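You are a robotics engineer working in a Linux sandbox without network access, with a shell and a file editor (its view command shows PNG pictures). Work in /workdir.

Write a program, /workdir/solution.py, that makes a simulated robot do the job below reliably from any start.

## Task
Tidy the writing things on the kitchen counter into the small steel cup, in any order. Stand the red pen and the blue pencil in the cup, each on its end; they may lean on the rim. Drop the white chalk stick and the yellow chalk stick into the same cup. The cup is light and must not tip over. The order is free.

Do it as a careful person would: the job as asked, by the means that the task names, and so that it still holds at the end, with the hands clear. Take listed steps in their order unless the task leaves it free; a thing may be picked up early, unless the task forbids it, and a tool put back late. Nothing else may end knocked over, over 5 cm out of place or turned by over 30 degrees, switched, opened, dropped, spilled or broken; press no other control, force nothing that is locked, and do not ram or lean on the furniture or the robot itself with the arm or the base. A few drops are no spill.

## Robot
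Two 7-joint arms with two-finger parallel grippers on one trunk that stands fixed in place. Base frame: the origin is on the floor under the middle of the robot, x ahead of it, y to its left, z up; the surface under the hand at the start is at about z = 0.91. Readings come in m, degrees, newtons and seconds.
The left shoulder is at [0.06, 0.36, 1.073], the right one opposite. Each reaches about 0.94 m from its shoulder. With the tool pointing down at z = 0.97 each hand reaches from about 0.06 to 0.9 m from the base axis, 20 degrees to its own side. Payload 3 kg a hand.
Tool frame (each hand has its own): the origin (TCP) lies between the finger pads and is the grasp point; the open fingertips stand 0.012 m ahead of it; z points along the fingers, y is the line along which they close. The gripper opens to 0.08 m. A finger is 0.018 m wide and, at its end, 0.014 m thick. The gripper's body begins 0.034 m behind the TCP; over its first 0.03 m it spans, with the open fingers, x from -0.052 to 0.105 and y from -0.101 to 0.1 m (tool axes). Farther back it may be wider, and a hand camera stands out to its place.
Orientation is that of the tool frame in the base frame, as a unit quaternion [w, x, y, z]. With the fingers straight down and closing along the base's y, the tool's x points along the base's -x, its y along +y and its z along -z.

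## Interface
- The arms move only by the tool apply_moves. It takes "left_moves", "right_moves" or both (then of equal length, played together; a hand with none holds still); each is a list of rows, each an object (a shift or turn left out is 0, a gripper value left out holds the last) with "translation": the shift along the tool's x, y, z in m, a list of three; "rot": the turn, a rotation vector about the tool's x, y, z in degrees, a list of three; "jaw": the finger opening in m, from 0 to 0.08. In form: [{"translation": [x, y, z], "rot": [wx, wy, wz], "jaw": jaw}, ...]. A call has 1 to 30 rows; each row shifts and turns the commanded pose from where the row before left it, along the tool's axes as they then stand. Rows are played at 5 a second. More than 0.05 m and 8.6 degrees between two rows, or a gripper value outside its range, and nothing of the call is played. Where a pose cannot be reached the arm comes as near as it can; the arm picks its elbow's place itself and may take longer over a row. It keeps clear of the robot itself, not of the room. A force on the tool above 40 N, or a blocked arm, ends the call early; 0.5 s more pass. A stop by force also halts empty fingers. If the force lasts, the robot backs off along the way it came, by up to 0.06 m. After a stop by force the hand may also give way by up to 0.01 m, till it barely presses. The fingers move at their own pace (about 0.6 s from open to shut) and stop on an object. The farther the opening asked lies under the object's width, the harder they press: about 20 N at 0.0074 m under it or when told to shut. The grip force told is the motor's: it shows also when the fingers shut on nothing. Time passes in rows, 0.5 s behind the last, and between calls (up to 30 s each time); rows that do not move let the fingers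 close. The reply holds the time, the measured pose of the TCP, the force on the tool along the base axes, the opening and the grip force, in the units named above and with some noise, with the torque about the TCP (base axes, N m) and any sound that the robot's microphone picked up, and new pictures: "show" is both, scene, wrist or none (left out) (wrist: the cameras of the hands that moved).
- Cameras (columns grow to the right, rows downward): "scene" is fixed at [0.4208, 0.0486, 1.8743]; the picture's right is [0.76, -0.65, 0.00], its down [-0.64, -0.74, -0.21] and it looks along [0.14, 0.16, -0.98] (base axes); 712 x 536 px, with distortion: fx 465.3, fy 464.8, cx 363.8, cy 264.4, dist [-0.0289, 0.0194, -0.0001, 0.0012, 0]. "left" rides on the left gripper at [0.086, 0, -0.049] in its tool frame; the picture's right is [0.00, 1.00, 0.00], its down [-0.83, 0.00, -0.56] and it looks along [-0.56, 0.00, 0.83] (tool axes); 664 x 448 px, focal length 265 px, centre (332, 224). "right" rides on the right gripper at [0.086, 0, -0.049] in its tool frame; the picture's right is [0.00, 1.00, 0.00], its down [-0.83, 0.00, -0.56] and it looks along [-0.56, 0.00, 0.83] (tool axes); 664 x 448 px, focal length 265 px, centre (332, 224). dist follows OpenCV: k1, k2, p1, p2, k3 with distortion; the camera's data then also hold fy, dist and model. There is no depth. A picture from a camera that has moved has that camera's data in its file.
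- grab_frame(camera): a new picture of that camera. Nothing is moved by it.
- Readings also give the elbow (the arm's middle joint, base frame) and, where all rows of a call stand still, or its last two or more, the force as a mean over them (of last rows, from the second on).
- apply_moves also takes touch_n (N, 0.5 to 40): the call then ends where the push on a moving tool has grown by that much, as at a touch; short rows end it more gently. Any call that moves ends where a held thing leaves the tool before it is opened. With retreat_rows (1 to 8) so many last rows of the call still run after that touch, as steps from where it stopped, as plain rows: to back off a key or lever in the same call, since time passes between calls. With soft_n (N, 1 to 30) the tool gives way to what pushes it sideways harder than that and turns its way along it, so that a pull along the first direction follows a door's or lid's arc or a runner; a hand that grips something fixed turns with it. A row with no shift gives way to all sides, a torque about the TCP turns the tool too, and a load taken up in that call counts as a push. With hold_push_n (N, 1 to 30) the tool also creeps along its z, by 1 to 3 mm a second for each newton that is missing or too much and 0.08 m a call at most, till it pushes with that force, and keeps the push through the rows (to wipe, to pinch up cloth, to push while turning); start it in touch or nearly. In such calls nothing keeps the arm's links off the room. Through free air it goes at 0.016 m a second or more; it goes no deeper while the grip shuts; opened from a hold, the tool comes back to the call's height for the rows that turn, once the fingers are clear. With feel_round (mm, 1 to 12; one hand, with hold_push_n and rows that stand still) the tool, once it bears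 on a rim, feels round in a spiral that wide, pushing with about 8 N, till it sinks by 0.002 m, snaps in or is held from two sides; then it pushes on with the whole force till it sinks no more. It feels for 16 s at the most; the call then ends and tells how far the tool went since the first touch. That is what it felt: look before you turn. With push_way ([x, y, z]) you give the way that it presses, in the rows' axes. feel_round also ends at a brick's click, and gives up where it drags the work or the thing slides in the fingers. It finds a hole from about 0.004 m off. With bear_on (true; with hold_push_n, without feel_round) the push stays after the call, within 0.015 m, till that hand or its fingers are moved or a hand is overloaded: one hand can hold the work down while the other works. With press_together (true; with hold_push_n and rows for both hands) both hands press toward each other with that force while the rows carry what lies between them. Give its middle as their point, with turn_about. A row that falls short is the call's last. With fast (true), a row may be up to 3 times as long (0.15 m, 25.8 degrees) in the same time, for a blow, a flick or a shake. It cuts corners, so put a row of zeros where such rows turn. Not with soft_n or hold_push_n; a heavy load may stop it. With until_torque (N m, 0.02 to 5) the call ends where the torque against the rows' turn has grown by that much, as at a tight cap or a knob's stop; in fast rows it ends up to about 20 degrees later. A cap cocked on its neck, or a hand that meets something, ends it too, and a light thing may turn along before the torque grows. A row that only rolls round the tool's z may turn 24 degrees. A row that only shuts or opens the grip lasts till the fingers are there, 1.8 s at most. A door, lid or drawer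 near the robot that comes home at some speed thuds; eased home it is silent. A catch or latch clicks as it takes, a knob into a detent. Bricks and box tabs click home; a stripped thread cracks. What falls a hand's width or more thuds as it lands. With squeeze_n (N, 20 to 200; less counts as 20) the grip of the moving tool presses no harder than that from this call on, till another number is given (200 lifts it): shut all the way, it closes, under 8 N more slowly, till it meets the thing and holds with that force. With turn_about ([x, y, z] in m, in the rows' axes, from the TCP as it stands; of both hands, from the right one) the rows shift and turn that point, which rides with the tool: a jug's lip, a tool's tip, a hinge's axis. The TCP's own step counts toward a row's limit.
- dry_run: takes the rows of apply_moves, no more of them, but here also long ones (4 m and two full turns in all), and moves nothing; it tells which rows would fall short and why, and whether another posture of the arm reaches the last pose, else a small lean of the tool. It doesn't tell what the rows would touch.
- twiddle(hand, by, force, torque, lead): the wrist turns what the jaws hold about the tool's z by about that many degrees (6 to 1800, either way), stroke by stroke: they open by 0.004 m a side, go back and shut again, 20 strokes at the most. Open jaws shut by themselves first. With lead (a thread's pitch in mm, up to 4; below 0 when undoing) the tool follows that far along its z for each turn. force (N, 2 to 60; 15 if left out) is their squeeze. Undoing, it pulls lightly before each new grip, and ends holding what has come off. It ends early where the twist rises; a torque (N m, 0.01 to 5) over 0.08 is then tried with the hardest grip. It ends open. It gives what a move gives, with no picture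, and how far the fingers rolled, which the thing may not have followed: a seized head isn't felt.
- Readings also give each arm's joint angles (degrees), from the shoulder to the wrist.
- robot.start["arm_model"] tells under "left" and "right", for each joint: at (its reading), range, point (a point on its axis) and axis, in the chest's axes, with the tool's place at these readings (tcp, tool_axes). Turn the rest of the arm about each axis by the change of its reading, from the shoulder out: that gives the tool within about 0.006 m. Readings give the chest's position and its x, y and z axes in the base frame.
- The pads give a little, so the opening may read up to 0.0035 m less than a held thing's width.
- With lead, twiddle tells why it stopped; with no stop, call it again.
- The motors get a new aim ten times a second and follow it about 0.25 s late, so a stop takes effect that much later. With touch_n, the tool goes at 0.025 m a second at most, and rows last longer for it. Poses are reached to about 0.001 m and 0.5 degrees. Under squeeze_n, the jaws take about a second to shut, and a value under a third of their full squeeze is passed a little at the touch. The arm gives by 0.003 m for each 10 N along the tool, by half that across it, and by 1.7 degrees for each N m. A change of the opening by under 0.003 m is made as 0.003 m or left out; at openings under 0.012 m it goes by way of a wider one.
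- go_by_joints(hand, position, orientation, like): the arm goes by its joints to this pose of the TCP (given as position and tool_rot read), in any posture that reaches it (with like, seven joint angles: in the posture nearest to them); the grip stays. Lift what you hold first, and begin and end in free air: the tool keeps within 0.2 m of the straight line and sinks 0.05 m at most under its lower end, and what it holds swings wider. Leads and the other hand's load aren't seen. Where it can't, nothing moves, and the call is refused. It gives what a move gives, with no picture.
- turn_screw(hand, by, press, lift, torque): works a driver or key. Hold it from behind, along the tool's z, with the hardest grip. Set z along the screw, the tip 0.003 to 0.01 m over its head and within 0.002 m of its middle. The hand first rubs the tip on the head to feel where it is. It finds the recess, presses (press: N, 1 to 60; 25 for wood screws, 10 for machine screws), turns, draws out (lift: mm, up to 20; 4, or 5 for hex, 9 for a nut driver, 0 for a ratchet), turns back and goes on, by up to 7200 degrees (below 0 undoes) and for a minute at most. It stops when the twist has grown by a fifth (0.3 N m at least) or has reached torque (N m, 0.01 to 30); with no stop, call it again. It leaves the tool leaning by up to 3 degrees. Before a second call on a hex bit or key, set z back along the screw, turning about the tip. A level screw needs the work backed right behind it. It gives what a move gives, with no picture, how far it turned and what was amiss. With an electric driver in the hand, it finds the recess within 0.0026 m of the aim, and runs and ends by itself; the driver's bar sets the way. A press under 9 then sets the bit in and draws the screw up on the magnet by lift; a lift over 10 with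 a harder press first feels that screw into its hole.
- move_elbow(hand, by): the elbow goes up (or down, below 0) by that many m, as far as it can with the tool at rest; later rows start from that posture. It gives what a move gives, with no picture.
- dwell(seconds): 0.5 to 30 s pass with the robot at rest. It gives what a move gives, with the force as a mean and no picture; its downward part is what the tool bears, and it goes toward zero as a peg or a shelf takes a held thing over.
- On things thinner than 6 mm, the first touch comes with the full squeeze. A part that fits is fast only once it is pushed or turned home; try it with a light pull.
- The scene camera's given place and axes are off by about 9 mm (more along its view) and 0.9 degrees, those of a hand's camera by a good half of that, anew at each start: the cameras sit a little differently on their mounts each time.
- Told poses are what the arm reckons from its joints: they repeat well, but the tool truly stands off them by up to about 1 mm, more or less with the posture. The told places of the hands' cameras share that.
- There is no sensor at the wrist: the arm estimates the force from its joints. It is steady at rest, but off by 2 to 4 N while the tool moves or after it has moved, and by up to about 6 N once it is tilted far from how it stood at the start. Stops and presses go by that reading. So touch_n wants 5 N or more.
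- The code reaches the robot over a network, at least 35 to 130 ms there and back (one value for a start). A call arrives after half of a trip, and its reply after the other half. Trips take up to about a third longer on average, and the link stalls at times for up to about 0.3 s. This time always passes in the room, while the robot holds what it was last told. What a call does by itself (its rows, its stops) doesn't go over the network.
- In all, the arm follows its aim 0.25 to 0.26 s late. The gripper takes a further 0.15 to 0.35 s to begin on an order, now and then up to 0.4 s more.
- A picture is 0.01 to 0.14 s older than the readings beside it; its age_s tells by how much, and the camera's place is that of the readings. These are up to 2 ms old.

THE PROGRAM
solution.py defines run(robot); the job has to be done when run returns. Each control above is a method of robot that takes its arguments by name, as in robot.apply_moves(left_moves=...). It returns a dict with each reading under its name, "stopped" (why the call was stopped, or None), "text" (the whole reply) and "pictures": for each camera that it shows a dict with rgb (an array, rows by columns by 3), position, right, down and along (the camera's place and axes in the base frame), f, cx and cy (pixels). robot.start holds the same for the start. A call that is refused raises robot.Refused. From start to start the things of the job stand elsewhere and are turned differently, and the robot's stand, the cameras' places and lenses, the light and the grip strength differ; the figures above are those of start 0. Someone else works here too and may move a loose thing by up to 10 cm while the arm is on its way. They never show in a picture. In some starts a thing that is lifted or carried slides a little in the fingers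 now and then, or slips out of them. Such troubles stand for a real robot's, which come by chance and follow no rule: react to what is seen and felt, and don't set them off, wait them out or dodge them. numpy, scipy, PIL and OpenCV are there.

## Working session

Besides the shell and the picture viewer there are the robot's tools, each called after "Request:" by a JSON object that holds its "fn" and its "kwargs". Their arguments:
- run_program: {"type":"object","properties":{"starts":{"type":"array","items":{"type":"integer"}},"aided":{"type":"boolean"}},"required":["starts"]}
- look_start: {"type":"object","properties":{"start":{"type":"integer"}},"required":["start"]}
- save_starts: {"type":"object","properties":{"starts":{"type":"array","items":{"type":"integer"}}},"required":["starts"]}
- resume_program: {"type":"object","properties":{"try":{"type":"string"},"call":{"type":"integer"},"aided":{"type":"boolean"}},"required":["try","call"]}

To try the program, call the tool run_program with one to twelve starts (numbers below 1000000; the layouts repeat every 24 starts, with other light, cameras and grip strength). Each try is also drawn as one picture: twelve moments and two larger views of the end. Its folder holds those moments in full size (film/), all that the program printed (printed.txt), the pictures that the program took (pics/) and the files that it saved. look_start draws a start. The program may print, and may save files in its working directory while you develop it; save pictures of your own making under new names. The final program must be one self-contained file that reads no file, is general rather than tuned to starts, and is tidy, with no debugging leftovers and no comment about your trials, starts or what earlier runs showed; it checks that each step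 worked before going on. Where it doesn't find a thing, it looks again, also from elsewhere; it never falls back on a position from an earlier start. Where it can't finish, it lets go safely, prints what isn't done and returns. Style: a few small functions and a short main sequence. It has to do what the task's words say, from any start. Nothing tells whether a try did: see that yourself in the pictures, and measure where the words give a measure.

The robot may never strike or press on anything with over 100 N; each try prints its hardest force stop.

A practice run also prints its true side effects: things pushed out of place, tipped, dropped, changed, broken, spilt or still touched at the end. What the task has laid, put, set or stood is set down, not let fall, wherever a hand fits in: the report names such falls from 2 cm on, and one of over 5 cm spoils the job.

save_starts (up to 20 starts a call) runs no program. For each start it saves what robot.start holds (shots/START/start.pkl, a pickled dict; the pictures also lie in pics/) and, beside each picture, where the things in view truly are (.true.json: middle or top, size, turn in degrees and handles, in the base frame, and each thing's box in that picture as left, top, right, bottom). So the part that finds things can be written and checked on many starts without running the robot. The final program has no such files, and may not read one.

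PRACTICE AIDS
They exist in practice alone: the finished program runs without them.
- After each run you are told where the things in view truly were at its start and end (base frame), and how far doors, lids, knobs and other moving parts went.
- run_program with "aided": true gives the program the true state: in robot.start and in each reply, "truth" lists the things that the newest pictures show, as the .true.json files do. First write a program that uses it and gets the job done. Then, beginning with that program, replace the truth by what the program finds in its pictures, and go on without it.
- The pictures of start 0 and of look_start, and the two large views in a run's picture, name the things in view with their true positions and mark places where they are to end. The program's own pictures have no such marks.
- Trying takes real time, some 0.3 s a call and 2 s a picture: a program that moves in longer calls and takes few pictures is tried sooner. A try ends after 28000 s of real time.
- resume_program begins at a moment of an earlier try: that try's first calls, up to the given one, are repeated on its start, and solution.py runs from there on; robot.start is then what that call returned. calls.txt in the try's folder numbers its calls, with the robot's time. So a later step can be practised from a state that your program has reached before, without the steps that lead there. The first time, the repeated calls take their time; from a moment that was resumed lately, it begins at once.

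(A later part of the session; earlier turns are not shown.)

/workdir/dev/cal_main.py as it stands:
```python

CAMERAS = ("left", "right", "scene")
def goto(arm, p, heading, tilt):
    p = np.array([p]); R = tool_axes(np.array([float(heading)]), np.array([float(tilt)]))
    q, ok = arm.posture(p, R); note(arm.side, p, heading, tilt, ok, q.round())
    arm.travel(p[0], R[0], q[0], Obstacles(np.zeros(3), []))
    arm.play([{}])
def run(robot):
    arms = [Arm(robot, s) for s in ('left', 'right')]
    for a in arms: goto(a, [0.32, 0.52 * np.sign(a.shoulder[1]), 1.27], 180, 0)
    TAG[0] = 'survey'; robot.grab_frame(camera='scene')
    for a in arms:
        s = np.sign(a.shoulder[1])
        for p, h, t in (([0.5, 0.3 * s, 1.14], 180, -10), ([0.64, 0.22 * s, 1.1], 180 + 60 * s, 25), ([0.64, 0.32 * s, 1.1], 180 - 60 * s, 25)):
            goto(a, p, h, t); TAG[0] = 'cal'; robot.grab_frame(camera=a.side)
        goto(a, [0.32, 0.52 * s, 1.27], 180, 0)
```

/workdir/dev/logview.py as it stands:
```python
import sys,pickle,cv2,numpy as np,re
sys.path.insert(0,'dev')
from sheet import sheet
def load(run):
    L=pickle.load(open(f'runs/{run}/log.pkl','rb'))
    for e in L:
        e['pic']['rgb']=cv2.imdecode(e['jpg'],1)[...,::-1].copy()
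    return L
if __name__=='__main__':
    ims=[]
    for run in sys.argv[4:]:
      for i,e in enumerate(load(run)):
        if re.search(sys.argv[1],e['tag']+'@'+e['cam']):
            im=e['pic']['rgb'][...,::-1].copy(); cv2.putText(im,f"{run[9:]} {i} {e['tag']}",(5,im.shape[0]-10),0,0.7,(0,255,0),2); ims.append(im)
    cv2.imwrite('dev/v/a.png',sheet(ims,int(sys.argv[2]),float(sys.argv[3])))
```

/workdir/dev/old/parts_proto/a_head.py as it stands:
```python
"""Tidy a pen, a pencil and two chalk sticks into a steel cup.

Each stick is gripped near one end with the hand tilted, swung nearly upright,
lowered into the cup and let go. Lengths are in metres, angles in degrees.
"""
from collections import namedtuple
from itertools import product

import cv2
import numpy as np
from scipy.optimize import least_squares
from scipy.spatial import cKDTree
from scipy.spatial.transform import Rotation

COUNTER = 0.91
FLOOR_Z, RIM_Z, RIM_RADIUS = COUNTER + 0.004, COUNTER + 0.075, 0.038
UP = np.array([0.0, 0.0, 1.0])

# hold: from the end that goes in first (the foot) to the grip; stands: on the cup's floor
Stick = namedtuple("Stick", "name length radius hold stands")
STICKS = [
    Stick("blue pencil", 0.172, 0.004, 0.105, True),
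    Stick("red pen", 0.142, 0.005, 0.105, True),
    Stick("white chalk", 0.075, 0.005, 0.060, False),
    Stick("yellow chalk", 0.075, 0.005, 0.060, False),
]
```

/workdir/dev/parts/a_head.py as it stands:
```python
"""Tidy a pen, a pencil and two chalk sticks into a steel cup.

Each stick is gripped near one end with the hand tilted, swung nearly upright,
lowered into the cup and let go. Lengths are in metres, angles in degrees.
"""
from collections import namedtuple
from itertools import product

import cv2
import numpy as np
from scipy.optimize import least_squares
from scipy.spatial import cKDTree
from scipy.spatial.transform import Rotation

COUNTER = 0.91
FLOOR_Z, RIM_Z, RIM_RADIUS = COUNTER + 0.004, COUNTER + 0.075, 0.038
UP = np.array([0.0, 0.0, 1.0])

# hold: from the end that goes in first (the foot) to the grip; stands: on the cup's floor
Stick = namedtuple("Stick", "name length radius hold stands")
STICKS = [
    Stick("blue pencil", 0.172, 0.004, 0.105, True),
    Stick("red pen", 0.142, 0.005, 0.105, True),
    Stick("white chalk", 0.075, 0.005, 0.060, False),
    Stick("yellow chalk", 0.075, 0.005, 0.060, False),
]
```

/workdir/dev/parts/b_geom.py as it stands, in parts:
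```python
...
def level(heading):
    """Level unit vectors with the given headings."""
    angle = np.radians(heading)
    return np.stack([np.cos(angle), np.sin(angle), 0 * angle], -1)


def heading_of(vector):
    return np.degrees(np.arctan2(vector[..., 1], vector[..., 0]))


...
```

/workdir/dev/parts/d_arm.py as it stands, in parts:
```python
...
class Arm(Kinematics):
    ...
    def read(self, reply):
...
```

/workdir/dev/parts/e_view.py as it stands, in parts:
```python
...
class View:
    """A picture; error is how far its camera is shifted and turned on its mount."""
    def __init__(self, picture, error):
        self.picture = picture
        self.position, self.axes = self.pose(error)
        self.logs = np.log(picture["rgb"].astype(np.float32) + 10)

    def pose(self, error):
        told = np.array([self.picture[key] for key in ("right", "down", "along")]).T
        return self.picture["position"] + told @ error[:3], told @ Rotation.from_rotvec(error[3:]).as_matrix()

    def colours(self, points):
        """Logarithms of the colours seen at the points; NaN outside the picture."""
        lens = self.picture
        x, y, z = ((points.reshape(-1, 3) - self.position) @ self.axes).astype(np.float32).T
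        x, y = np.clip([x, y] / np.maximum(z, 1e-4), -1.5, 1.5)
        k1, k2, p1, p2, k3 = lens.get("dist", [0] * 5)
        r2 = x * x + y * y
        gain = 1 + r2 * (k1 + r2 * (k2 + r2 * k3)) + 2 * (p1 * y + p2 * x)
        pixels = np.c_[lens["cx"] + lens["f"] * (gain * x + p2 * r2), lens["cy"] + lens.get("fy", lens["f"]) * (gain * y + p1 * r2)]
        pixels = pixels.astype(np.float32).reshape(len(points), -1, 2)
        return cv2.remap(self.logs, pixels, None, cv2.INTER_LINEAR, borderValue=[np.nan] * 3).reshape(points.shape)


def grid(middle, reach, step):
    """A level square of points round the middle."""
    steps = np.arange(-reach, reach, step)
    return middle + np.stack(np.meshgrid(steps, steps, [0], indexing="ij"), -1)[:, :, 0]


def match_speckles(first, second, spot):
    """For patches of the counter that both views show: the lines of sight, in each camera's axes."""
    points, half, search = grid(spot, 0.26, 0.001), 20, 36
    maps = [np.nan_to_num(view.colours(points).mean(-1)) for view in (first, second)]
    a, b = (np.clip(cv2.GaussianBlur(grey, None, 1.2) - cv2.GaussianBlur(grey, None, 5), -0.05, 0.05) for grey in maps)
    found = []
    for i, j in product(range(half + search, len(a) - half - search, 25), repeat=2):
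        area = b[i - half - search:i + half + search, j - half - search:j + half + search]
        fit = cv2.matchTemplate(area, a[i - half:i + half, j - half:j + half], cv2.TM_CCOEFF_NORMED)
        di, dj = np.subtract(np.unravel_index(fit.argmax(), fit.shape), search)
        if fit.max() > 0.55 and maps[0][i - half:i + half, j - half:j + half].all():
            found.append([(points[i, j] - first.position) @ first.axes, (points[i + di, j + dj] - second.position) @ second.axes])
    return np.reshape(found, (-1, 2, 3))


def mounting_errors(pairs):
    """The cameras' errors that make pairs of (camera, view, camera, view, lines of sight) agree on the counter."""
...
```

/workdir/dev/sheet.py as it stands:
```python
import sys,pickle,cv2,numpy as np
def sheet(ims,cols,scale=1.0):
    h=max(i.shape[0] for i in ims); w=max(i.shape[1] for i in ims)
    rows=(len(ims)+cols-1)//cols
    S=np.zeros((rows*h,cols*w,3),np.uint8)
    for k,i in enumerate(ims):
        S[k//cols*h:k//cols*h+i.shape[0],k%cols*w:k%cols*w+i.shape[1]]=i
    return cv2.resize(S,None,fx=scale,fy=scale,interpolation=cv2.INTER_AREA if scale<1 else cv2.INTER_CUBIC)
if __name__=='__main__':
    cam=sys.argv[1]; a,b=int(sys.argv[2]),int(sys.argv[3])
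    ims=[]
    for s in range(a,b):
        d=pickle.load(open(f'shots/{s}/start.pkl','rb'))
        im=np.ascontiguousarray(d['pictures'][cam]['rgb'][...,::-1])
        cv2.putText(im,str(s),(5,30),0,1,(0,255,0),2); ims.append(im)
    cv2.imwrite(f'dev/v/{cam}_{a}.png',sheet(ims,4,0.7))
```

```bash
cd /workdir; cat runs/006_start2/notes.txt; python3 dev/logview.py 'cal' 6 0.45 006_start2 006_start5 006_start8
cat > dev/lib.py <<'EOF'
import sys,glob,pickle,time
sys.path.insert(0,'/workdir/dev')
for f in sorted(glob.glob('/workdir/dev/parts/[a-y]_*.py')): exec(compile(open(f).read(),f,'exec'))
from logview import load
from sheet import sheet
np.set_printoptions(precision=1,suppress=True,linewidth=220)
CAMERAS=("left","right","scene")
def note(*a): pass
EOF
cat > dev/t_cal.py <<'EOF'
exec(open('dev/lib.py').read())
from itertools import combinations
E={}
for s in range(2,14):
    L=load(f'006_start{s}'); t=time.time(); z=np.zeros(6)
    scene=View(L[0]['pic'],z); pairs=[]
    for cam,sg in(('left',1),('right',-1)):
        vs=[(cam,View(e['pic'],z)) for e in L if e['cam']==cam]+[('scene',scene)]
        for (ca,a),(cb,b) in combinations(vs,2): pairs.append((ca,a,cb,b,match_speckles(a,b,np.array([0.66,0.27*sg,COUNTER]))))
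    t1=time.time(); err=mounting_errors(pairs); E[s]=err
    def oc(v,e,sg):
        p,a=v.pose(e); sg=sg@a.T; return p+sg*(COUNTER-p[2])/sg[:,2:]
    r=[np.linalg.norm(oc(a,err[ca],m[:,0])-oc(b,err[cb],m[:,1]),axis=1)*1000 for ca,a,cb,b,m in pairs]
    print(s,[f'{(x<2).sum()}/{len(x)}' for x in r],'med',np.median(np.concatenate(r)).round(2),f'{t1-t:.1f}+{time.time()-t1:.1f}s')
    print('   ',*[np.r_[1000*e[:3],np.degrees(e[3:])] for e in err.values()])
pickle.dump(E,open('dev/errors.pkl','wb'))
EOF
python3 dev/t_cal.py
```

```text
[0 t=0] left [[0.32 0.52 1.27]] 180 0 [ True] [[-32. -43.   0. 128.   0.  95. -32.]]
[0 t=3] right [[ 0.32 -0.52  1.27]] 180 0 [ True] [[-32. -43.  -0. 128.  -0.  95. -32.]]
[1 t=9] left [[0.5  0.3  1.14]] 180 -10 [ True] [[  9. -26.  -0. 138.  -2.  59.   9.]]
[2 t=13] left [[0.64 0.22 1.1 ]] 240.0 25 [ True] [[-0. 13.  7. 97. 22. 81. 61.]]
[3 t=17] left [[0.64 0.32 1.1 ]] 120.0 25 [ True] [[ 16.  15.  -6.  94. -17.  88. -47.]]
[4 t=22] left [[0.32 0.52 1.27]] 180 0 [ True] [[-32. -43.   0. 128.   0.  95. -32.]]
[4 t=27] right [[ 0.5  -0.3   1.14]] 180 -10 [ True] [[  9. -26.  -0. 138.  -2.  59.   9.]]
[5 t=30] right [[ 0.64 -0.22  1.1 ]] 120.0 25 [ True] [[-0. 13.  7. 97. 22. 81. 61.]]
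[6 t=35] right [[ 0.64 -0.32  1.1 ]] 240.0 25 [ True] [[ 16.  15.  -6.  94. -17.  88. -47.]]
[7 t=42] right [[ 0.32 -0.52  1.27]] 180 0 [ True] [[-32. -43.  -0. 128.  -0.  95. -32.]]
[7 t=47] cpu 0.564017814
2 ['160/181', '158/175', '214/224', '137/160', '195/216', '184/191', '212/230', '224/234', '121/174', '169/187', '122/176', '95/148'] med 0.48 1.1+0.2s
    [ 0.4  2.2  3.8 -0.1 -0.3 -0.1] [-0.1 -3.3  4.5  0.5  0.4  0.2] [-4.8 -6.1 -2.5 -0.3  0.2  0.6]
3 ['162/187', '184/205', '224/241', '143/174', '183/204', '186/198', '198/223', '211/228', '252/281', '161/177', '213/219', '210/223'] med 0.49 1.1+0.2s
    [ 3.4  1.4 -3.8  0.2 -0.1  0.2] [-1.6 -0.8 -1.9 -0.3  0.1  0.2] [ 6.3 -5.8  2.6  0.3  0.1 -0.5]
4 ['124/173', '122/176', '76/150', '105/144', '91/159', '58/127', '131/178', '122/177', '155/189', '101/139', '129/149', '126/159'] med 0.63 1.0+0.3s
    [ 3.1 -0.1  9.3 -0.1  0.1 -0.1] [-1.6  0.6  0.  -0.3  0.2 -0.5] [ 2.6 -7.7 21.9  0.3 -0.  -0.9]
5 ['177/193', '200/212', '178/200', '155/178', '170/194', '158/187', '197/236', '194/230', '251/273', '143/181', '203/225', '193/214'] med 0.54 1.1+0.2s
    [-1.5 -1.1  3.2 -0.6 -0.  -0. ] [ 2.2  2.8  0.4 -0.1  0.3  0.4] [ -7.8  -1.2 -20.7  -0.3  -0.3  -1. ]
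6 ['190/215', '183/213', '202/228', '153/186', '192/210', '175/208', '205/223', '220/238', '218/258', '166/193', '185/208', '169/209'] med 0.55 1.0+0.3s
    [-0.9  5.   1.4 -0.3  0.1 -0.4] [-0.2  1.1 -2.2 -0.4 -0.4  0.4] [-1.3  3.2  4.9 -0.1 -1.3 -0.4]
7 ['170/197', '169/193', '192/227', '124/167', '193/208', '163/198', '197/218', '202/218', '208/238', '153/176', '168/183', '160/190'] med 0.57 1.0+0.2s
    [ 4.3 -5.   6.8 -0.5  0.2 -0.1] [ 0.4  5.4 -1.5 -0.3 -0.1 -0.3] [-1.7 -5.4 -1.2 -0.8  0.4  0. ]
8 ['201/224', '210/229', '159/213', '164/185', '140/187', '112/160', '180/222', '195/224', '230/267', '140/184', '204/217', '174/216'] med 0.64 1.0+0.3s
    [ 1.4  4.9 -3.5 -0.6  0.4  0.6] [-2.   2.  -1.3  0.2  0.3  0. ] [-2.4 -0.7 -8.1 -0.6 -0.2 -0.6]
9 ['209/223', '226/241', '257/264', '171/192', '208/208', '213/216', '209/230', '210/225', '112/161', '156/178', '108/160', '84/129'] med 0.5 1.0+0.3s
    [-1.9  2.  -4.9  0.2 -0.1  0. ] [ 1.9  1.4 -8.1 -0.7 -0.1 -0.2] [12.3 -1.5  7.3 -1.1  0.3 -0.1]
10 ['207/221', '210/223', '225/249', '164/198', '197/215', '174/203', '207/231', '209/228', '216/251', '157/185', '172/210', '181/217'] med 0.58 1.0+0.3s
    [-1.3 -4.2 -0.1 -0.8  0.4  0.4] [ 0.2  2.5  2.6 -0.  -0.4  0.1] [11.4 -7.5 -3.2  0.1  0.2 -0.4]
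11 ['191/217', '211/234', '247/263', '154/185', '197/222', '194/217', '182/205', '201/219', '241/254', '146/169', '183/194', '193/203'] med 0.49 1.0+0.2s
    [ 8.5  2.7  1.2 -0.   0.2 -0. ] [-1.6  3.8  2.9 -0.5  0.6 -0.2] [ -0.7  10.3 -11.1  -0.1  -0.4   1.1]
12 ['211/218', '209/226', '222/243', '168/193', '186/206', '159/188', '195/231', '195/237', '213/261', '170/198', '202/225', '183/218'] med 0.57 1.1+0.3s
    [ 3.3  1.7 -3.  -0.4  0.1  0.1] [ 2.6 -6.9 10.1 -0.4  0.2 -0. ] [ 5.  -6.7  0.2  0.7 -0.2  0.3]
13 ['194/220', '210/224', '259/278', '160/186', '200/222', '206/216', '187/208', '206/222', '236/257', '154/172', '184/193', '204/215'] med 0.5 0.9+0.2s
    [ 6.3  6.9 -3.2 -0.4 -0.  -0.2] [-4.2 -1.4 -1.8 -0.3  0.1  0.1] [-7.5  4.1 -9.3 -0.4  0.2  0.6]
```

View /workdir/dev/v/a.png

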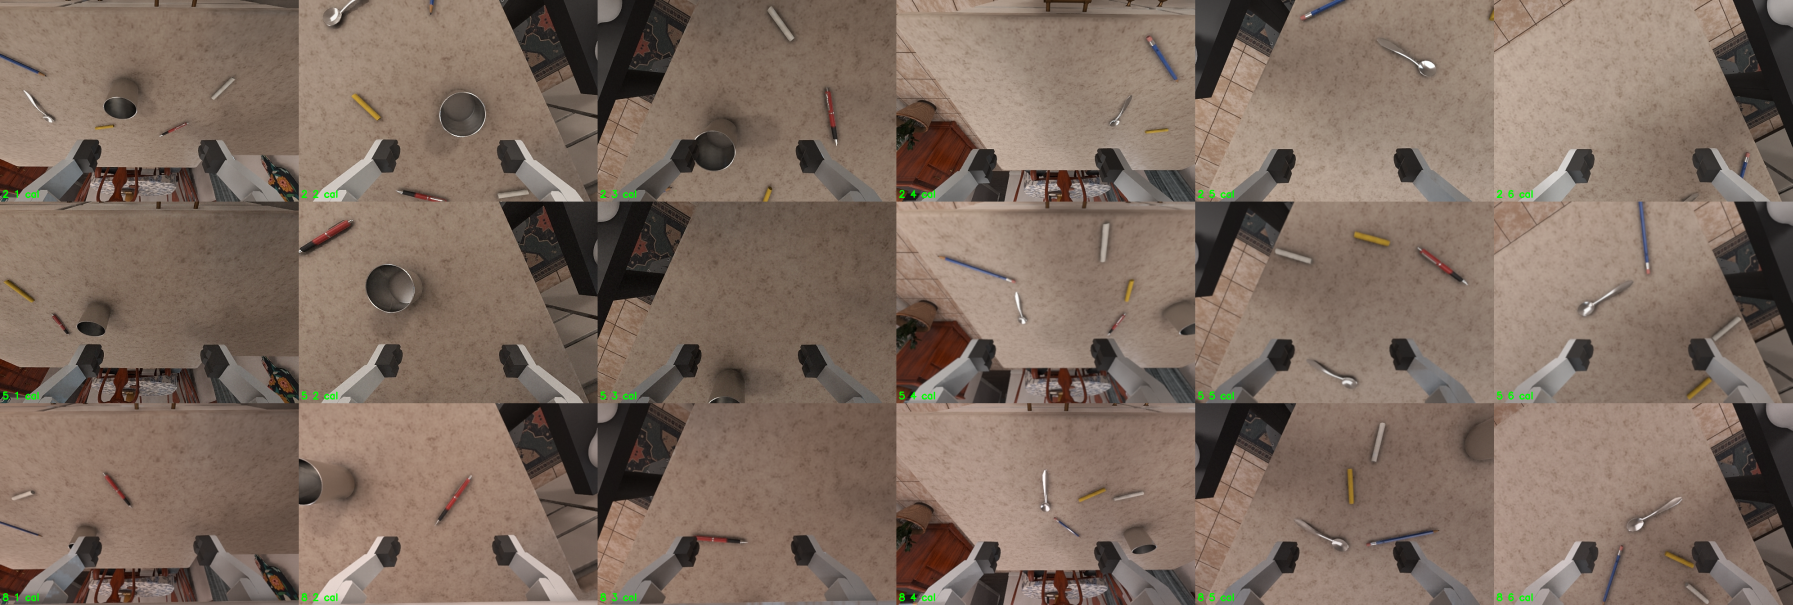

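```bash
cd /workdir; cat >> dev/lib.py <<'EOF'
ERR=pickle.load(open('/workdir/dev/errors.pkl','rb'))
def img(view,pts):
    return np.nan_to_num(np.exp(view.colours(pts))-10).clip(0,255).astype(np.uint8)[...,::-1].copy()
def tdir(t):
    return level(t['yaw']+(90 if 'chalk' in t['name'] else 0))
EOF
cat > dev/t_prof.py <<'EOF'
exec(open('dev/lib.py').read())
ims=[]
for name,key in(('pencil','pencil'),('pen','pen'),('chalk','chalk stick')):
  for s in (2,4,6,8,11,12):
    L=load(f'005_start{s}')
    es=[e for e in L if e['tag'].endswith(name+':hover')][:1]+[L[0]]
    for e in es:
        v=View(e['pic'],ERR[s][e['cam']])
        ts=[t for t in e['truth'] if t['name']==key]
        t=min(ts,key=lambda t:np.linalg.norm(t['centre']-es[0]['pose'][0]))
        a=tdir(t); b=np.cross(UP,a)
        A,B=np.meshgrid(np.arange(-.1,.1,.00025),np.arange(-.012,.012,.00025))
        im=img(v,t['centre']+A[...,None]*a+B[...,None]*b)
        for x in range(0,800,40): cv2.line(im,(x,0),(x,10 if x!=400 else 25),(0,255,0),1)
        cv2.line(im,(0,48),(25,48),(0,255,0),1); cv2.line(im,(775,48),(800,48),(0,255,0),1)
        ims.append(im)
cv2.imwrite('dev/v/a.png',sheet(ims,2,0.85))
EOF
python3 dev/t_prof.py
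```

```text
(no output)
```

View /workdir/dev/v/a.png

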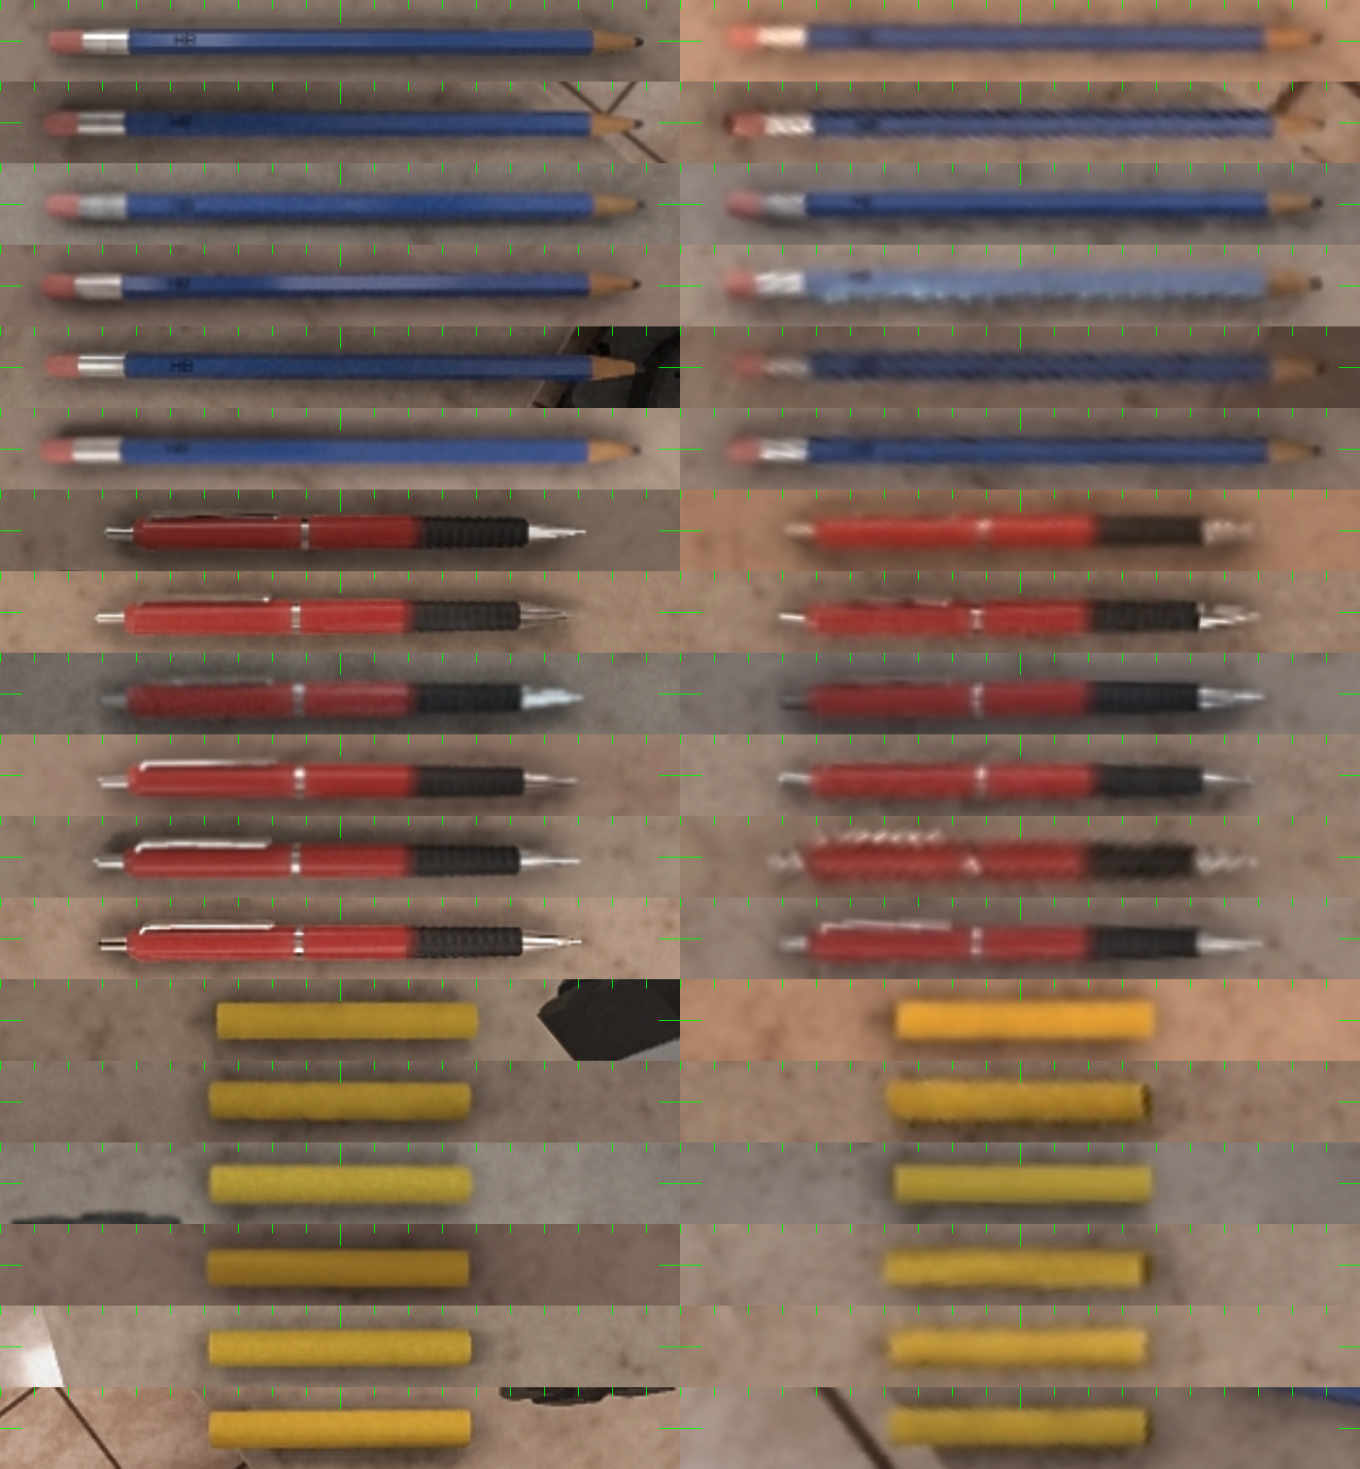

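```bash
cd /workdir; cat > dev/t_tint.py <<'EOF'
exec(open('dev/lib.py').read())
np.set_printoptions(precision=2)
parts={'pencil':[('blue',-.06,.07,.0037),('wood',.075,.081,.003),('eraser',-.085,-.078,.0037)],'pen':[('red',-.058,.018,.0048),('black',.024,.05,.0043)],'chalk stick':[('chalk',-.034,.034,.0053)]}
D={}
for s in range(2,14):
    for e in load(f'006_start{s}')+[e for e in load(f'005_start{s}') if e['tag'].endswith(('hover','down'))]:
        v=View(e['pic'],ERR[s][e['cam']])
        for t in e['truth']:
            if t['name'] in parts and t['tilt']<3:
              for n,a,b,r in parts[t['name']]:
                d=tdir(t); P=t['centre']+np.linspace(a,b,12)[:,None]*d
                side=np.cross(d,P-v.position); side/=np.linalg.norm(side,axis=1,keepdims=True)
                C=v.colours(P[:,None]+side[:,None]*np.array([-r-.003,-r/2,0,r/2,r+.003])[:,None])
                if np.isnan(C).any(): continue
                c=np.median(C[:,1:4].mean(1)-C[:,[0,4]].mean(1),0)
                if n=='chalk': n='yellow' if c[1]-c[2]>0.3 else 'white'
                D.setdefault((n,e['cam']=='scene'),[]).append(c)
for k in sorted(D):
    d=np.array(D[k]); f=np.c_[d.mean(1),d[:,0]-d[:,1],d[:,1]-d[:,2]]
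    print(k,len(d),'rgb',np.median(d,0),'lum,rg,gb: 5%',np.percentile(f,5,0),'50%',np.median(f,0),'95%',np.percentile(f,95,0))
EOF
python3 dev/t_tint.py
```

```text
('black', False) 62 rgb [-0.69 -0.62 -0.55] lum,rg,gb: 5% [-0.91 -0.1  -0.1 ] 50% [-0.62 -0.06 -0.07] 95% [-0.47 -0.01 -0.03]
('black', True) 12 rgb [-0.69 -0.67 -0.61] lum,rg,gb: 5% [-0.76 -0.07 -0.08] 50% [-0.66 -0.04 -0.05] 95% [-0.51  0.02 -0.03]
('blue', False) 47 rgb [-0.53 -0.22  0.23] lum,rg,gb: 5% [-0.34 -0.36 -0.51] 50% [-0.17 -0.3  -0.46] 95% [-0.01 -0.14 -0.27]
('blue', True) 11 rgb [-0.54 -0.3   0.12] lum,rg,gb: 5% [-0.36 -0.3  -0.46] 50% [-0.24 -0.24 -0.39] 95% [-0.04 -0.18 -0.26]
('eraser', False) 50 rgb [0.29 0.03 0.06] lum,rg,gb: 5% [-0.14  0.05 -0.05] 50% [ 0.11  0.28 -0.03] 95% [ 0.23  0.33 -0.02]
('eraser', True) 11 rgb [0.2  0.   0.03] lum,rg,gb: 5% [-0.02  0.17 -0.05] 50% [ 0.08  0.23 -0.03] 95% [ 0.17  0.27 -0.01]
('red', False) 61 rgb [ 0.3  -0.32 -0.28] lum,rg,gb: 5% [-0.25  0.41 -0.07] 50% [-0.1   0.61 -0.04] 95% [ 0.04  0.74 -0.02]
('red', True) 12 rgb [ 0.25 -0.32 -0.27] lum,rg,gb: 5% [-0.23  0.43 -0.06] 50% [-0.12  0.54 -0.04] 95% [-0.04  0.64 -0.02]
('white', False) 76 rgb [0.55 0.63 0.68] lum,rg,gb: 5% [ 0.02 -0.09 -0.06] 50% [ 0.62 -0.08 -0.04] 95% [ 0.73 -0.01 -0.  ]
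('white', True) 12 rgb [0.53 0.61 0.67] lum,rg,gb: 5% [ 0.53 -0.09 -0.07] 50% [ 0.61 -0.08 -0.05] 95% [ 0.67 -0.07 -0.04]
('wood', False) 55 rgb [ 0.14 -0.02 -0.22] lum,rg,gb: 5% [-0.32  0.08  0.02] 50% [-0.04  0.14  0.22] 95% [0.16 0.17 0.26]
('wood', True) 11 rgb [ 0.09 -0.02 -0.15] lum,rg,gb: 5% [-0.23  0.05  0.07] 50% [-0.03  0.11  0.16] 95% [0.09 0.14 0.21]
('yellow', False) 64 rgb [ 0.49  0.41 -0.37] lum,rg,gb: 5% [-0.2   0.06  0.66] 50% [0.18 0.08 0.79] 95% [0.31 0.1  0.83]
('yellow', True) 12 rgb [ 0.44  0.4  -0.27] lum,rg,gb: 5% [0.08 0.03 0.51] 50% [0.2  0.05 0.68] 95% [0.23 0.06 0.72]
```

```bash
cd /workdir; cat > dev/t_rim.py <<'EOF'
exec(open('dev/lib.py').read())
ims=[]
for s in (2,3,5,6,8,11,12):
    L=load(f'005_start{s}'); C=load(f'006_start{s}')
    cup=[t for t in C[0]['truth'] if t['name']=='grounds cup'][0]['centre']
    def first(tag,cam,k=0):
        x=[e for e in L if tag in e['tag'] and (e['cam']=='scene')==(cam=='scene')]; return x[min(k,len(x)-1)]
    for e in (L[0],L[-1],first('pencil:entry','h'),first('pen:entry','h'),first('pencil:in','h'),first('pen:after','h'),first('chalk:entry','h'),first('chalk:in','h',1),first('chalk:after','h',1)):
        v=View(e['pic'],ERR[s][e['cam']])
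        im=img(v,grid(np.r_[cup[:2],RIM_Z],0.052,0.0005)[::-1,::-1])
        for a in range(0,360,30): cv2.circle(im,(int(round(103+76*np.cos(np.radians(a)))),int(round(103+76*np.sin(np.radians(a))))),1,(0,255,0),-1)
        ims.append(im)
cv2.imwrite('dev/v/a.png',sheet(ims,9,0.95))
EOF
python3 dev/t_rim.py
```

```text
(no output)
```

View /workdir/dev/v/a.png

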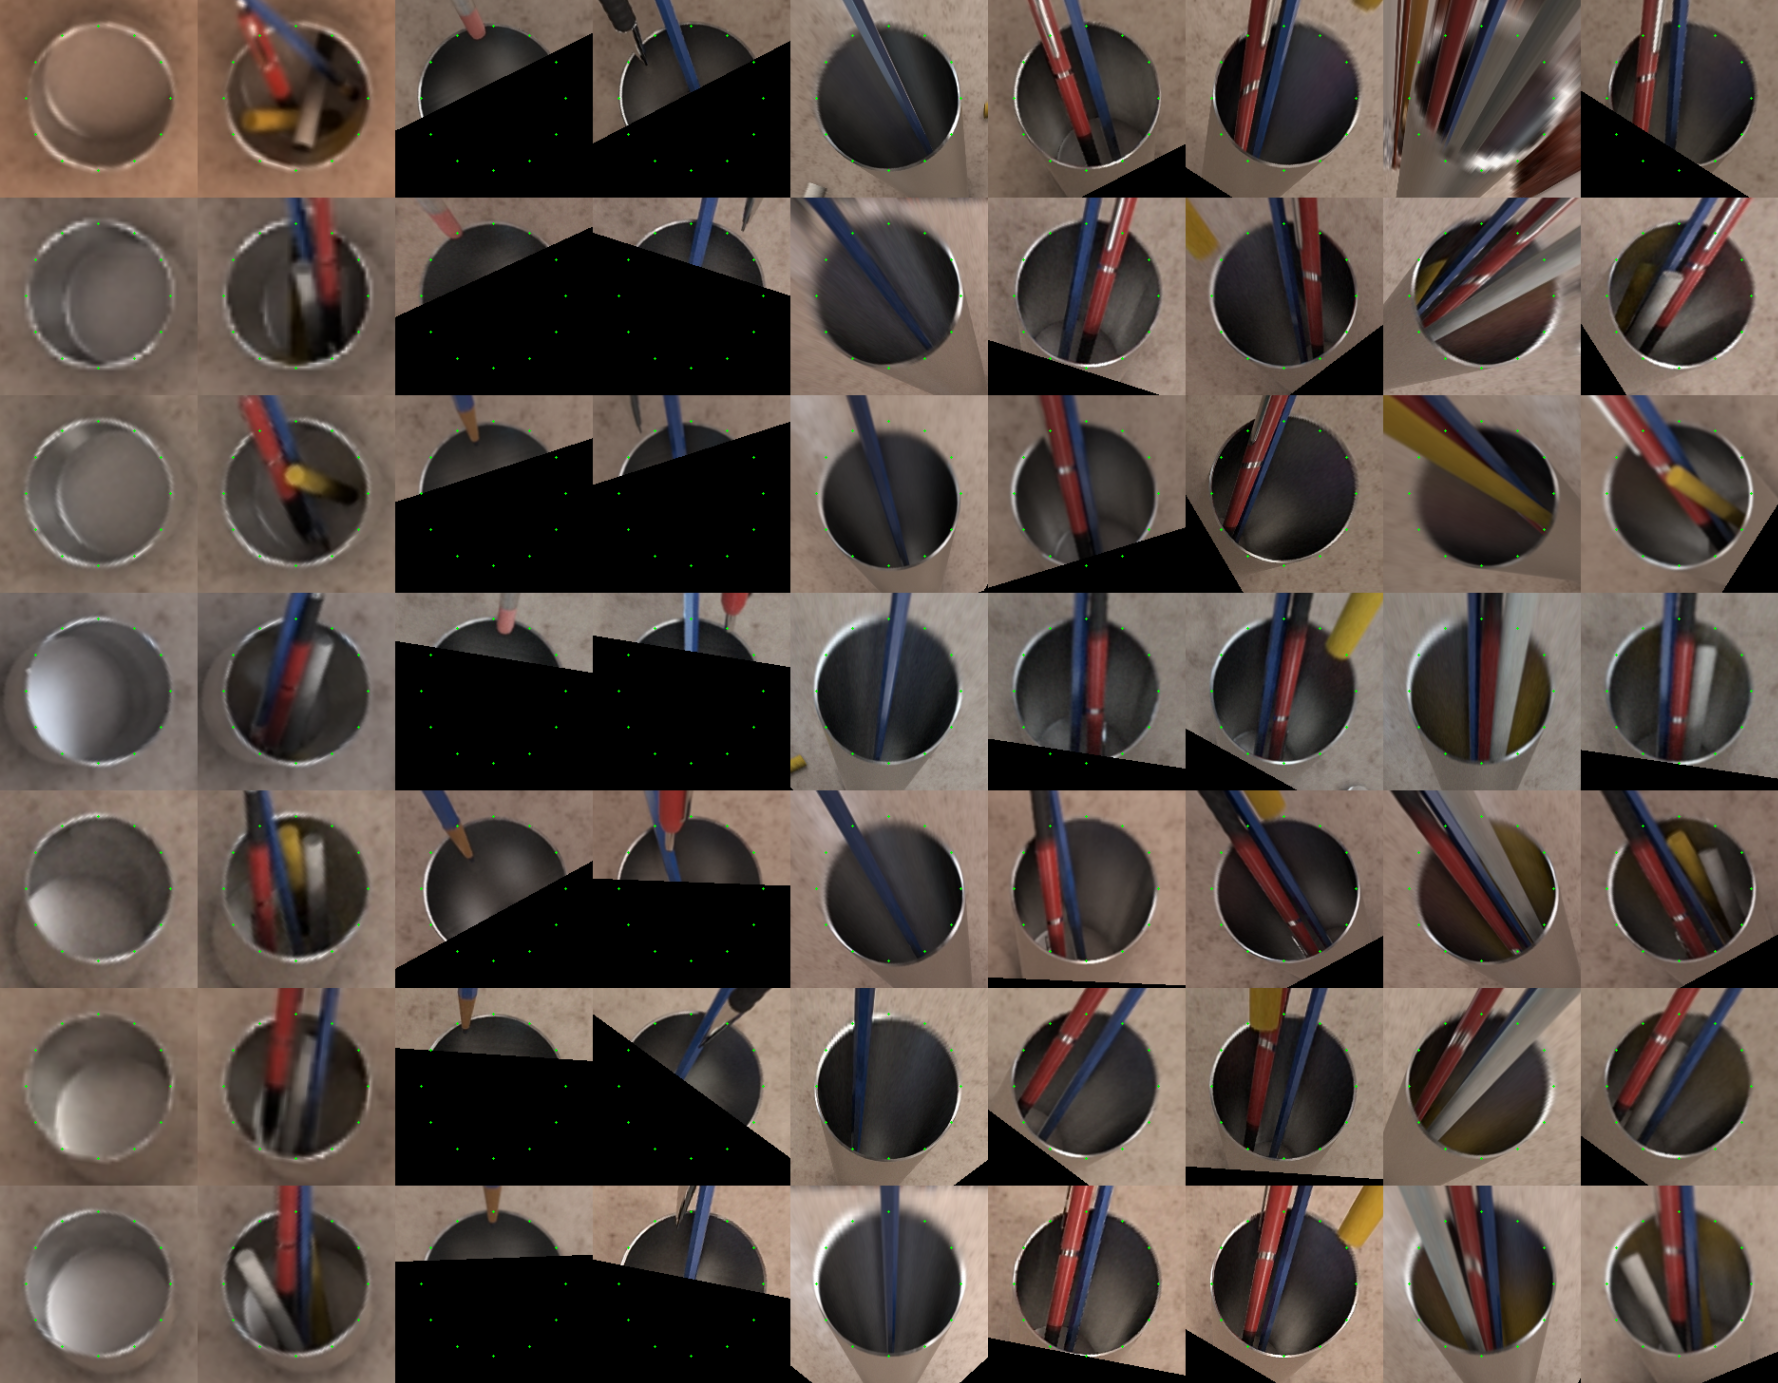

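```bash
cd /workdir; python3 - <<'EOF'
import re
s=open('dev/parts/a_head.py').read()
i=s.index('# hold:')
s=s[:i]+'''CAMERAS = ("left", "right", "scene")

# A tint is a colour's contrast with the counter: lightness, red over green, green over blue.
BLUE, RED, YELLOW = (-0.08, -0.27, -0.42), (-0.04, 0.58, -0.04), (0.08, 0.07, 0.73)
WHITE, BLACK, WOOD, PINK = (0.25, -0.08, -0.05), (-0.25, -0.05, -0.06), (0, 0.13, 0.2), (0.04, 0.26, -0.03)

# hold: from the end that goes in first (the foot) to the grip; stands: on the cup's floor;
# bands: (from, to, radius, tint), measured from the middle, the main one first
Stick = namedtuple("Stick", "name length radius hold stands bands")
STICKS = [
    Stick("blue pencil", 0.175, 0.004, 0.105, True,
          ((-0.063, 0.074, 0.0037, BLUE), (0.074, 0.081, 0.0028, WOOD), (-0.087, -0.077, 0.0037, PINK))),
    Stick("red pen", 0.142, 0.005, 0.105, True, ((-0.062, 0.021, 0.0048, RED), (0.021, 0.053, 0.0043, BLACK))),
    Stick("white chalk", 0.075, 0.005, 0.060, False, ((-0.038, 0.038, 0.0053, WHITE),)),
    Stick("yellow chalk", 0.075, 0.005, 0.060, False, ((-0.038, 0.038, 0.0053, YELLOW),)),
]
'''
open('dev/parts/a_head.py','w').write(s.replace('UP = np.array([0.0, 0.0, 1.0])\n\nCAMERAS','UP = np.array([0.0, 0.0, 1.0])\nCAMERAS'))
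s=open('dev/parts/e_view.py').read()
s=s.replace('''        self.logs = np.log(picture["rgb"].astype(np.float32) + 10)
''','''        red, green, blue = cv2.split(np.log(picture["rgb"].astype(np.float32) + 10))
        self.tints = np.dstack([0.4 * (red + green + blue) / 3, red - green, green - blue])
''').replace('Logarithms of the colours seen','The tints seen').replace('self.logs','self.tints')
s=s.replace('view.colours(points).mean(-1))','view.colours(points)[..., 0])').replace('-0.05, 0.05)','-0.02, 0.02)')
open('dev/parts/e_view.py','w').write(s)
s=open('dev/lib.py').read()
s=s.replace("    return np.nan_to_num(np.exp(view.colours(pts))-10).clip(0,255).astype(np.uint8)[...,::-1].copy()","""    import copy; v=copy.copy(view); v.tints=view.picture['rgb'].astype(np.float32)
    return np.nan_to_num(v.colours(pts)).clip(0,255).astype(np.uint8)[...,::-1].copy()""")
open('dev/lib.py','w').write(s)
EOF
cat > dev/parts/f_find.py <<'EOF'


# ---------------------------------------------------------------- finding things

def unit(vectors):
    return vectors / np.linalg.norm(vectors, axis=-1, keepdims=True)


def climb(score, guesses, spread):
    """The highest score that a narrowing random search round the guesses finds, and its parameters."""
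    random = np.random.default_rng(0)
    for scale in 0.78 ** np.arange(12):
        best = guesses[np.argsort(-score(guesses))[:12]]
        guesses = np.vstack([best, best.repeat(14, 0) + scale * random.normal(0, spread, (168, len(spread)))])
    scores = score(guesses)
    return scores.max(), guesses[scores.argmax()]


def seen_mean(values, share):
    """Mean of the values in the picture; where less than that share is in it, the rest counts as 0."""
    return np.nansum(values, -1) / np.maximum(np.isfinite(values).sum(-1), share * values.shape[-1])


def likeness(contrast, tint):
    """About 1 where a contrast is that of the tint, 0 where there is none."""
    size = np.linalg.norm(tint, axis=-1)
    along = (contrast * tint).sum(-1) / size ** 2
    aside = np.linalg.norm(contrast - along[..., None] * tint, axis=-1) / size
    return np.maximum(1.2 * np.tanh(1.2 * along) - 0.5 * np.minimum(aside, np.abs(along)), -0.3)


def stick_score(view, stick, ends):
    """How well the picture shows the stick between each pair of ends."""
    stations = np.array([(at, radius, *tint) for start, stop, radius, tint in stick.bands
                         for at in np.arange(start + 0.001, stop, 0.003)])
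    start, stop, radius, tint = stick.bands[0]
    beyond = np.array([(at, radius, *tint) for gap in (0.002, 0.005, 0.009, 0.014) for at in (start - gap, stop + gap)])
    at, radius, *tints = np.vstack([stations, beyond]).T
    along = unit(ends[:, 1] - ends[:, 0])[:, None]
    points = ends.mean(1)[:, None] + at[:, None] * along
    sight = points - view.position
    blur = 0.0003 + 1.5 * np.linalg.norm(sight, axis=-1) / view.picture["f"]
    offsets = np.stack([np.maximum(0, radius - blur), radius + blur, radius + blur + 0.002], -1)[..., None] * [-1, 1]
    seen = view.colours(points[:, :, None, None] + offsets[..., None] * unit(np.cross(along, sight))[:, :, None, None])
    middle = view.colours(points)[:, :, None]
    contrast = np.stack([seen[:, :, 0] - seen[:, :, 1], middle - seen[:, :, 2]], 2)
    like = likeness(contrast, np.transpose(tints)[:, None, None]).min(-1).mean(-1)
    return seen_mean(like[:, :len(stations)], 0.6) - 0.6 * seen_mean(np.maximum(like[:, len(stations):], 0), 1)


def find_lying(view, stick, middle, reach):
    """Score and ends of the best match for the stick on the counter round the middle."""
    def ends(values):
        centres = np.c_[values[:, :2], np.full(len(values), COUNTER + stick.radius)]
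        return centres[:, None] + level(values[:, 2])[:, None] * [[-stick.length / 2], [stick.length / 2]]

    start, stop, _, tint = stick.bands[0]
    points = grid(np.r_[middle[:2], COUNTER + stick.radius], reach, 0.002)
    tinted = np.nan_to_num(view.colours(points) @ np.float32(tint), nan=-9) / np.dot(tint, tint)
    ridges = np.minimum(cv2.morphologyEx(tinted, cv2.MORPH_TOPHAT, np.ones((9, 9))), 1)
    guesses = []
    for heading in range(0, 180, 4):
        bar, (di, dj) = np.zeros((81, 81)), (level(heading)[:2] * (stop - start) / 0.004).round().astype(int)
        fit = cv2.filter2D(ridges, -1, cv2.line(bar, (40 - dj, 40 - di), (40 + dj, 40 + di), 1))
        peaks = np.flatnonzero(fit == cv2.dilate(fit, np.ones((15, 15))))
        for point, way in product(points.reshape(-1, 3)[peaks[np.argsort(-fit.flat[peaks])[:12]]], (heading, heading + 180)):
            guesses.append([*(point - level(way) * (start + stop) / 2)[:2], way])
    score, best = climb(lambda values: stick_score(view, stick, ends(values)), np.array(guesses), [0.003, 0.003, 2])
    return score, ends(best[None])[0]


def find_cup(view, middle, reach):
    """Score and place of the best match for the rim, a light ring round a darker inside."""
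    rings = np.multiply.outer([RIM_RADIUS - 0.0035, RIM_RADIUS, RIM_RADIUS + 0.0035], level(np.arange(0, 360, 5)))

    def score(places, stride=1):
        inner, rim, outer = np.moveaxis(view.colours((places + UP * RIM_Z)[:, None, None] + rings[:, ::stride])[..., 0], 1, 0)
        return seen_mean(0.7 * np.tanh((rim - inner) / 0.08) + 0.3 * np.tanh((rim - outer) / 0.04), 0.5)

    rows = grid(middle * [1, 1, 0], reach, 0.002)
    scores = np.array([score(row, 3) for row in rows])
    return climb(score, rows.reshape(-1, 3)[np.argsort(-scores, None)[:300]], [0.002, 0.002, 0])
EOF
cat > dev/t_find.py <<'EOF'
exec(open('dev/lib.py').read())
KEY={'blue pencil':'pencil','red pen':'pen','white chalk':'chalk stick','yellow chalk':'chalk stick'}
for s in range(2,14):
    L=load(f'005_start{s}'); C=load(f'006_start{s}')
    for e in (C[0],L[-1]):
        v=View(e['pic'],ERR[s]['scene']); out=[]; t0=time.time()
        for st in STICKS:
            sc,en=find_lying(v,st,np.array([0.7,0,0]),0.75)
            ts=[t for t in e['truth'] if t['name']==KEY[st.name]]
            t=min(ts,key=lambda t:np.linalg.norm(t['centre']-en.mean(0))) if ts else None
            d=np.linalg.norm((t['centre']-en.mean(0))[:2])*1000 if t else -1
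            out.append(f"{sc:.2f} "+(f"{d:4.1f}mm {(heading_of(en[1]-en[0])-heading_of(tdir(t))+90)%180-90:4.1f}" if 0<=d<10 else f"@{en.mean(0)[0]:5.2f},{en.mean(0)[1]:5.2f}"))
        t1=time.time(); sc,c=find_cup(v,np.array([0.7,0,0]),0.75); t=[t for t in e['truth'] if t['name']=='grounds cup'][0]
        print(s,' | '.join(out),f'| cup {sc:.2f}',1000*(c-t['centre'])[:2],f'{t1-t0:.1f}+{time.time()-t1:.1f}s')
EOF
python3 dev/t_find.py
```

```text
2 0.91  0.9mm -0.1 | 0.85  2.0mm -0.2 | 0.96  1.8mm -0.2 | 0.90  0.9mm -0.4 | cup 0.83 [ 0.2 -2.1] 7.1+2.2s
2 0.36 @ 0.62, 0.22 | 0.32  7.3mm  2.2 | 0.66 @ 0.13,-0.22 | 0.25  5.5mm 26.7 | cup 0.85 [ 1.1 -1.6] 6.9+2.2s
3 0.87  0.8mm -0.2 | 0.89  1.8mm  0.4 | 0.88  1.7mm  1.5 | 0.87  0.6mm -0.3 | cup 0.92 [ 0.8 -1. ] 6.6+1.9s
3 0.41 @ 0.75, 0.16 | 0.56 @ 0.75, 0.15 | 0.59 @ 0.85,-0.25 | 0.23  8.8mm 62.0 | cup 0.85 [ 0.7 -1.1] 6.4+1.6s
4 0.83  1.4mm -0.1 | 0.91  1.1mm -1.0 | 0.83  2.3mm -0.8 | 0.90  1.0mm -1.0 | cup 0.78 [-0.4 -1.6] 6.1+1.8s
4 0.57 @ 0.87, 0.00 | 0.44 @ 0.88,-0.02 | 0.55 @ 0.87,-0.26 | 0.16 @ 0.34,-0.02 | cup 0.73 [-0.1 -0.8] 6.4+1.9s
5 0.88  1.8mm -0.4 | 0.90  2.0mm  0.4 | 0.86  0.9mm -0.4 | 0.89  0.5mm  0.4 | cup 0.94 [ 0.3 -0.5] 6.4+1.8s
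5 0.31 @ 0.71, 0.15 | 0.53  7.7mm 14.4 | 0.56 @ 0.11,-0.24 | 0.33  0.7mm 15.5 | cup 0.88 [ 0.7 -0.1] 6.4+1.8s
6 0.93  0.3mm  0.1 | 0.91  2.3mm  0.4 | 0.86  1.1mm -0.5 | 0.94  0.6mm  0.1 | cup 0.69 [ 0.3 -1.9] 6.5+1.8s
6 0.53 @ 0.76,-0.03 | 0.54 @ 0.75,-0.03 | 0.47 @ 0.68,-0.12 | 0.04 @ 0.38, 0.31 | cup 0.77 [ 0.  -0.7] 6.5+2.1s
7 0.94  0.6mm  0.4 | 0.89  0.7mm -0.5 | 0.96  1.7mm  0.6 | 0.92  1.0mm -0.0 | cup 0.80 [-1.4  0.4] 6.4+1.9s
7 0.39 @ 0.54, 0.33 | 0.33 @ 0.56, 0.33 | 0.44 @ 0.71,-0.11 | 0.93  0.7mm  0.2 | cup 0.75 [-1.2  0.6] 6.0+1.7s
8 0.56  0.6mm -0.2 | 0.89  2.8mm  0.7 | 0.90  2.3mm -0.4 | 0.89  1.4mm  0.0 | cup 0.69 [ 1.1 -1.5] 6.3+1.9s
8 0.53 @ 0.87, 0.05 | 0.52 @ 0.86, 0.06 | 0.60 @ 0.64,-0.30 | 0.41 @ 0.85, 0.04 | cup 0.71 [0.2 0.1] 6.4+1.9s
9 0.93  0.6mm  0.2 | 0.85  0.6mm -1.7 | 0.90  1.5mm  0.1 | 0.94  0.5mm -0.3 | cup 0.96 [ 0.1 -1.5] 6.3+1.9s
9 0.94  1.0mm  0.2 | 0.68 @ 0.82, 0.11 | 0.35 @ 0.11,-0.25 | 0.35 @ 0.81, 0.09 | cup 0.93 [-0.3 -1.2] 6.5+2.0s
10 0.88  0.9mm  0.0 | 0.88  3.2mm -0.1 | 0.96  0.6mm -0.6 | 0.93  0.6mm  0.3 | cup 0.91 [0.  0.2] 6.5+1.8s
10 0.43  7.9mm  5.6 | 0.42 @ 0.67, 0.04 | 0.62 @ 0.24,-0.26 | 0.23 @ 0.60, 0.06 | cup 0.87 [0.6 0.5] 6.4+2.0s
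11 0.83  1.1mm  0.1 | 0.86  1.8mm  0.8 | 0.87  1.7mm -0.6 | 0.87  0.6mm -0.3 | cup 0.67 [ 1.3 -1.1] 6.6+1.7s
11 0.51 @ 0.80,-0.17 | 0.70 @ 0.80,-0.14 | 0.61 @ 0.71,-0.47 | 0.25 @ 0.44, 0.26 | cup 0.68 [-0.3 -0.1] 6.1+1.7s
12 0.90  0.1mm  0.1 | 0.89  2.4mm  0.3 | 0.91  1.5mm  1.4 | 0.91  0.4mm  0.4 | cup 0.70 [ 0.9 -0.7] 6.5+2.0s
12 0.55 @ 0.82,-0.07 | 0.49 @ 0.84,-0.06 | 0.54 @ 0.11,-0.26 | 0.40 @ 0.80,-0.08 | cup 0.80 [ 1.  -0.2] 6.6+2.1s
13 0.82  2.0mm  0.1 | 0.83  2.0mm -1.0 | 0.83  1.2mm  0.4 | 0.80  0.2mm  0.3 | cup 0.76 [ 0.2 -1.7] 6.7+1.9s
13 0.32 @ 0.77,-0.15 | 0.40 @ 0.78,-0.17 | 0.66 @ 1.33, 0.14 | 0.14 @ 0.75,-0.17 | cup 0.74 [ 0.1 -1.6] 7.0+2.0s
```

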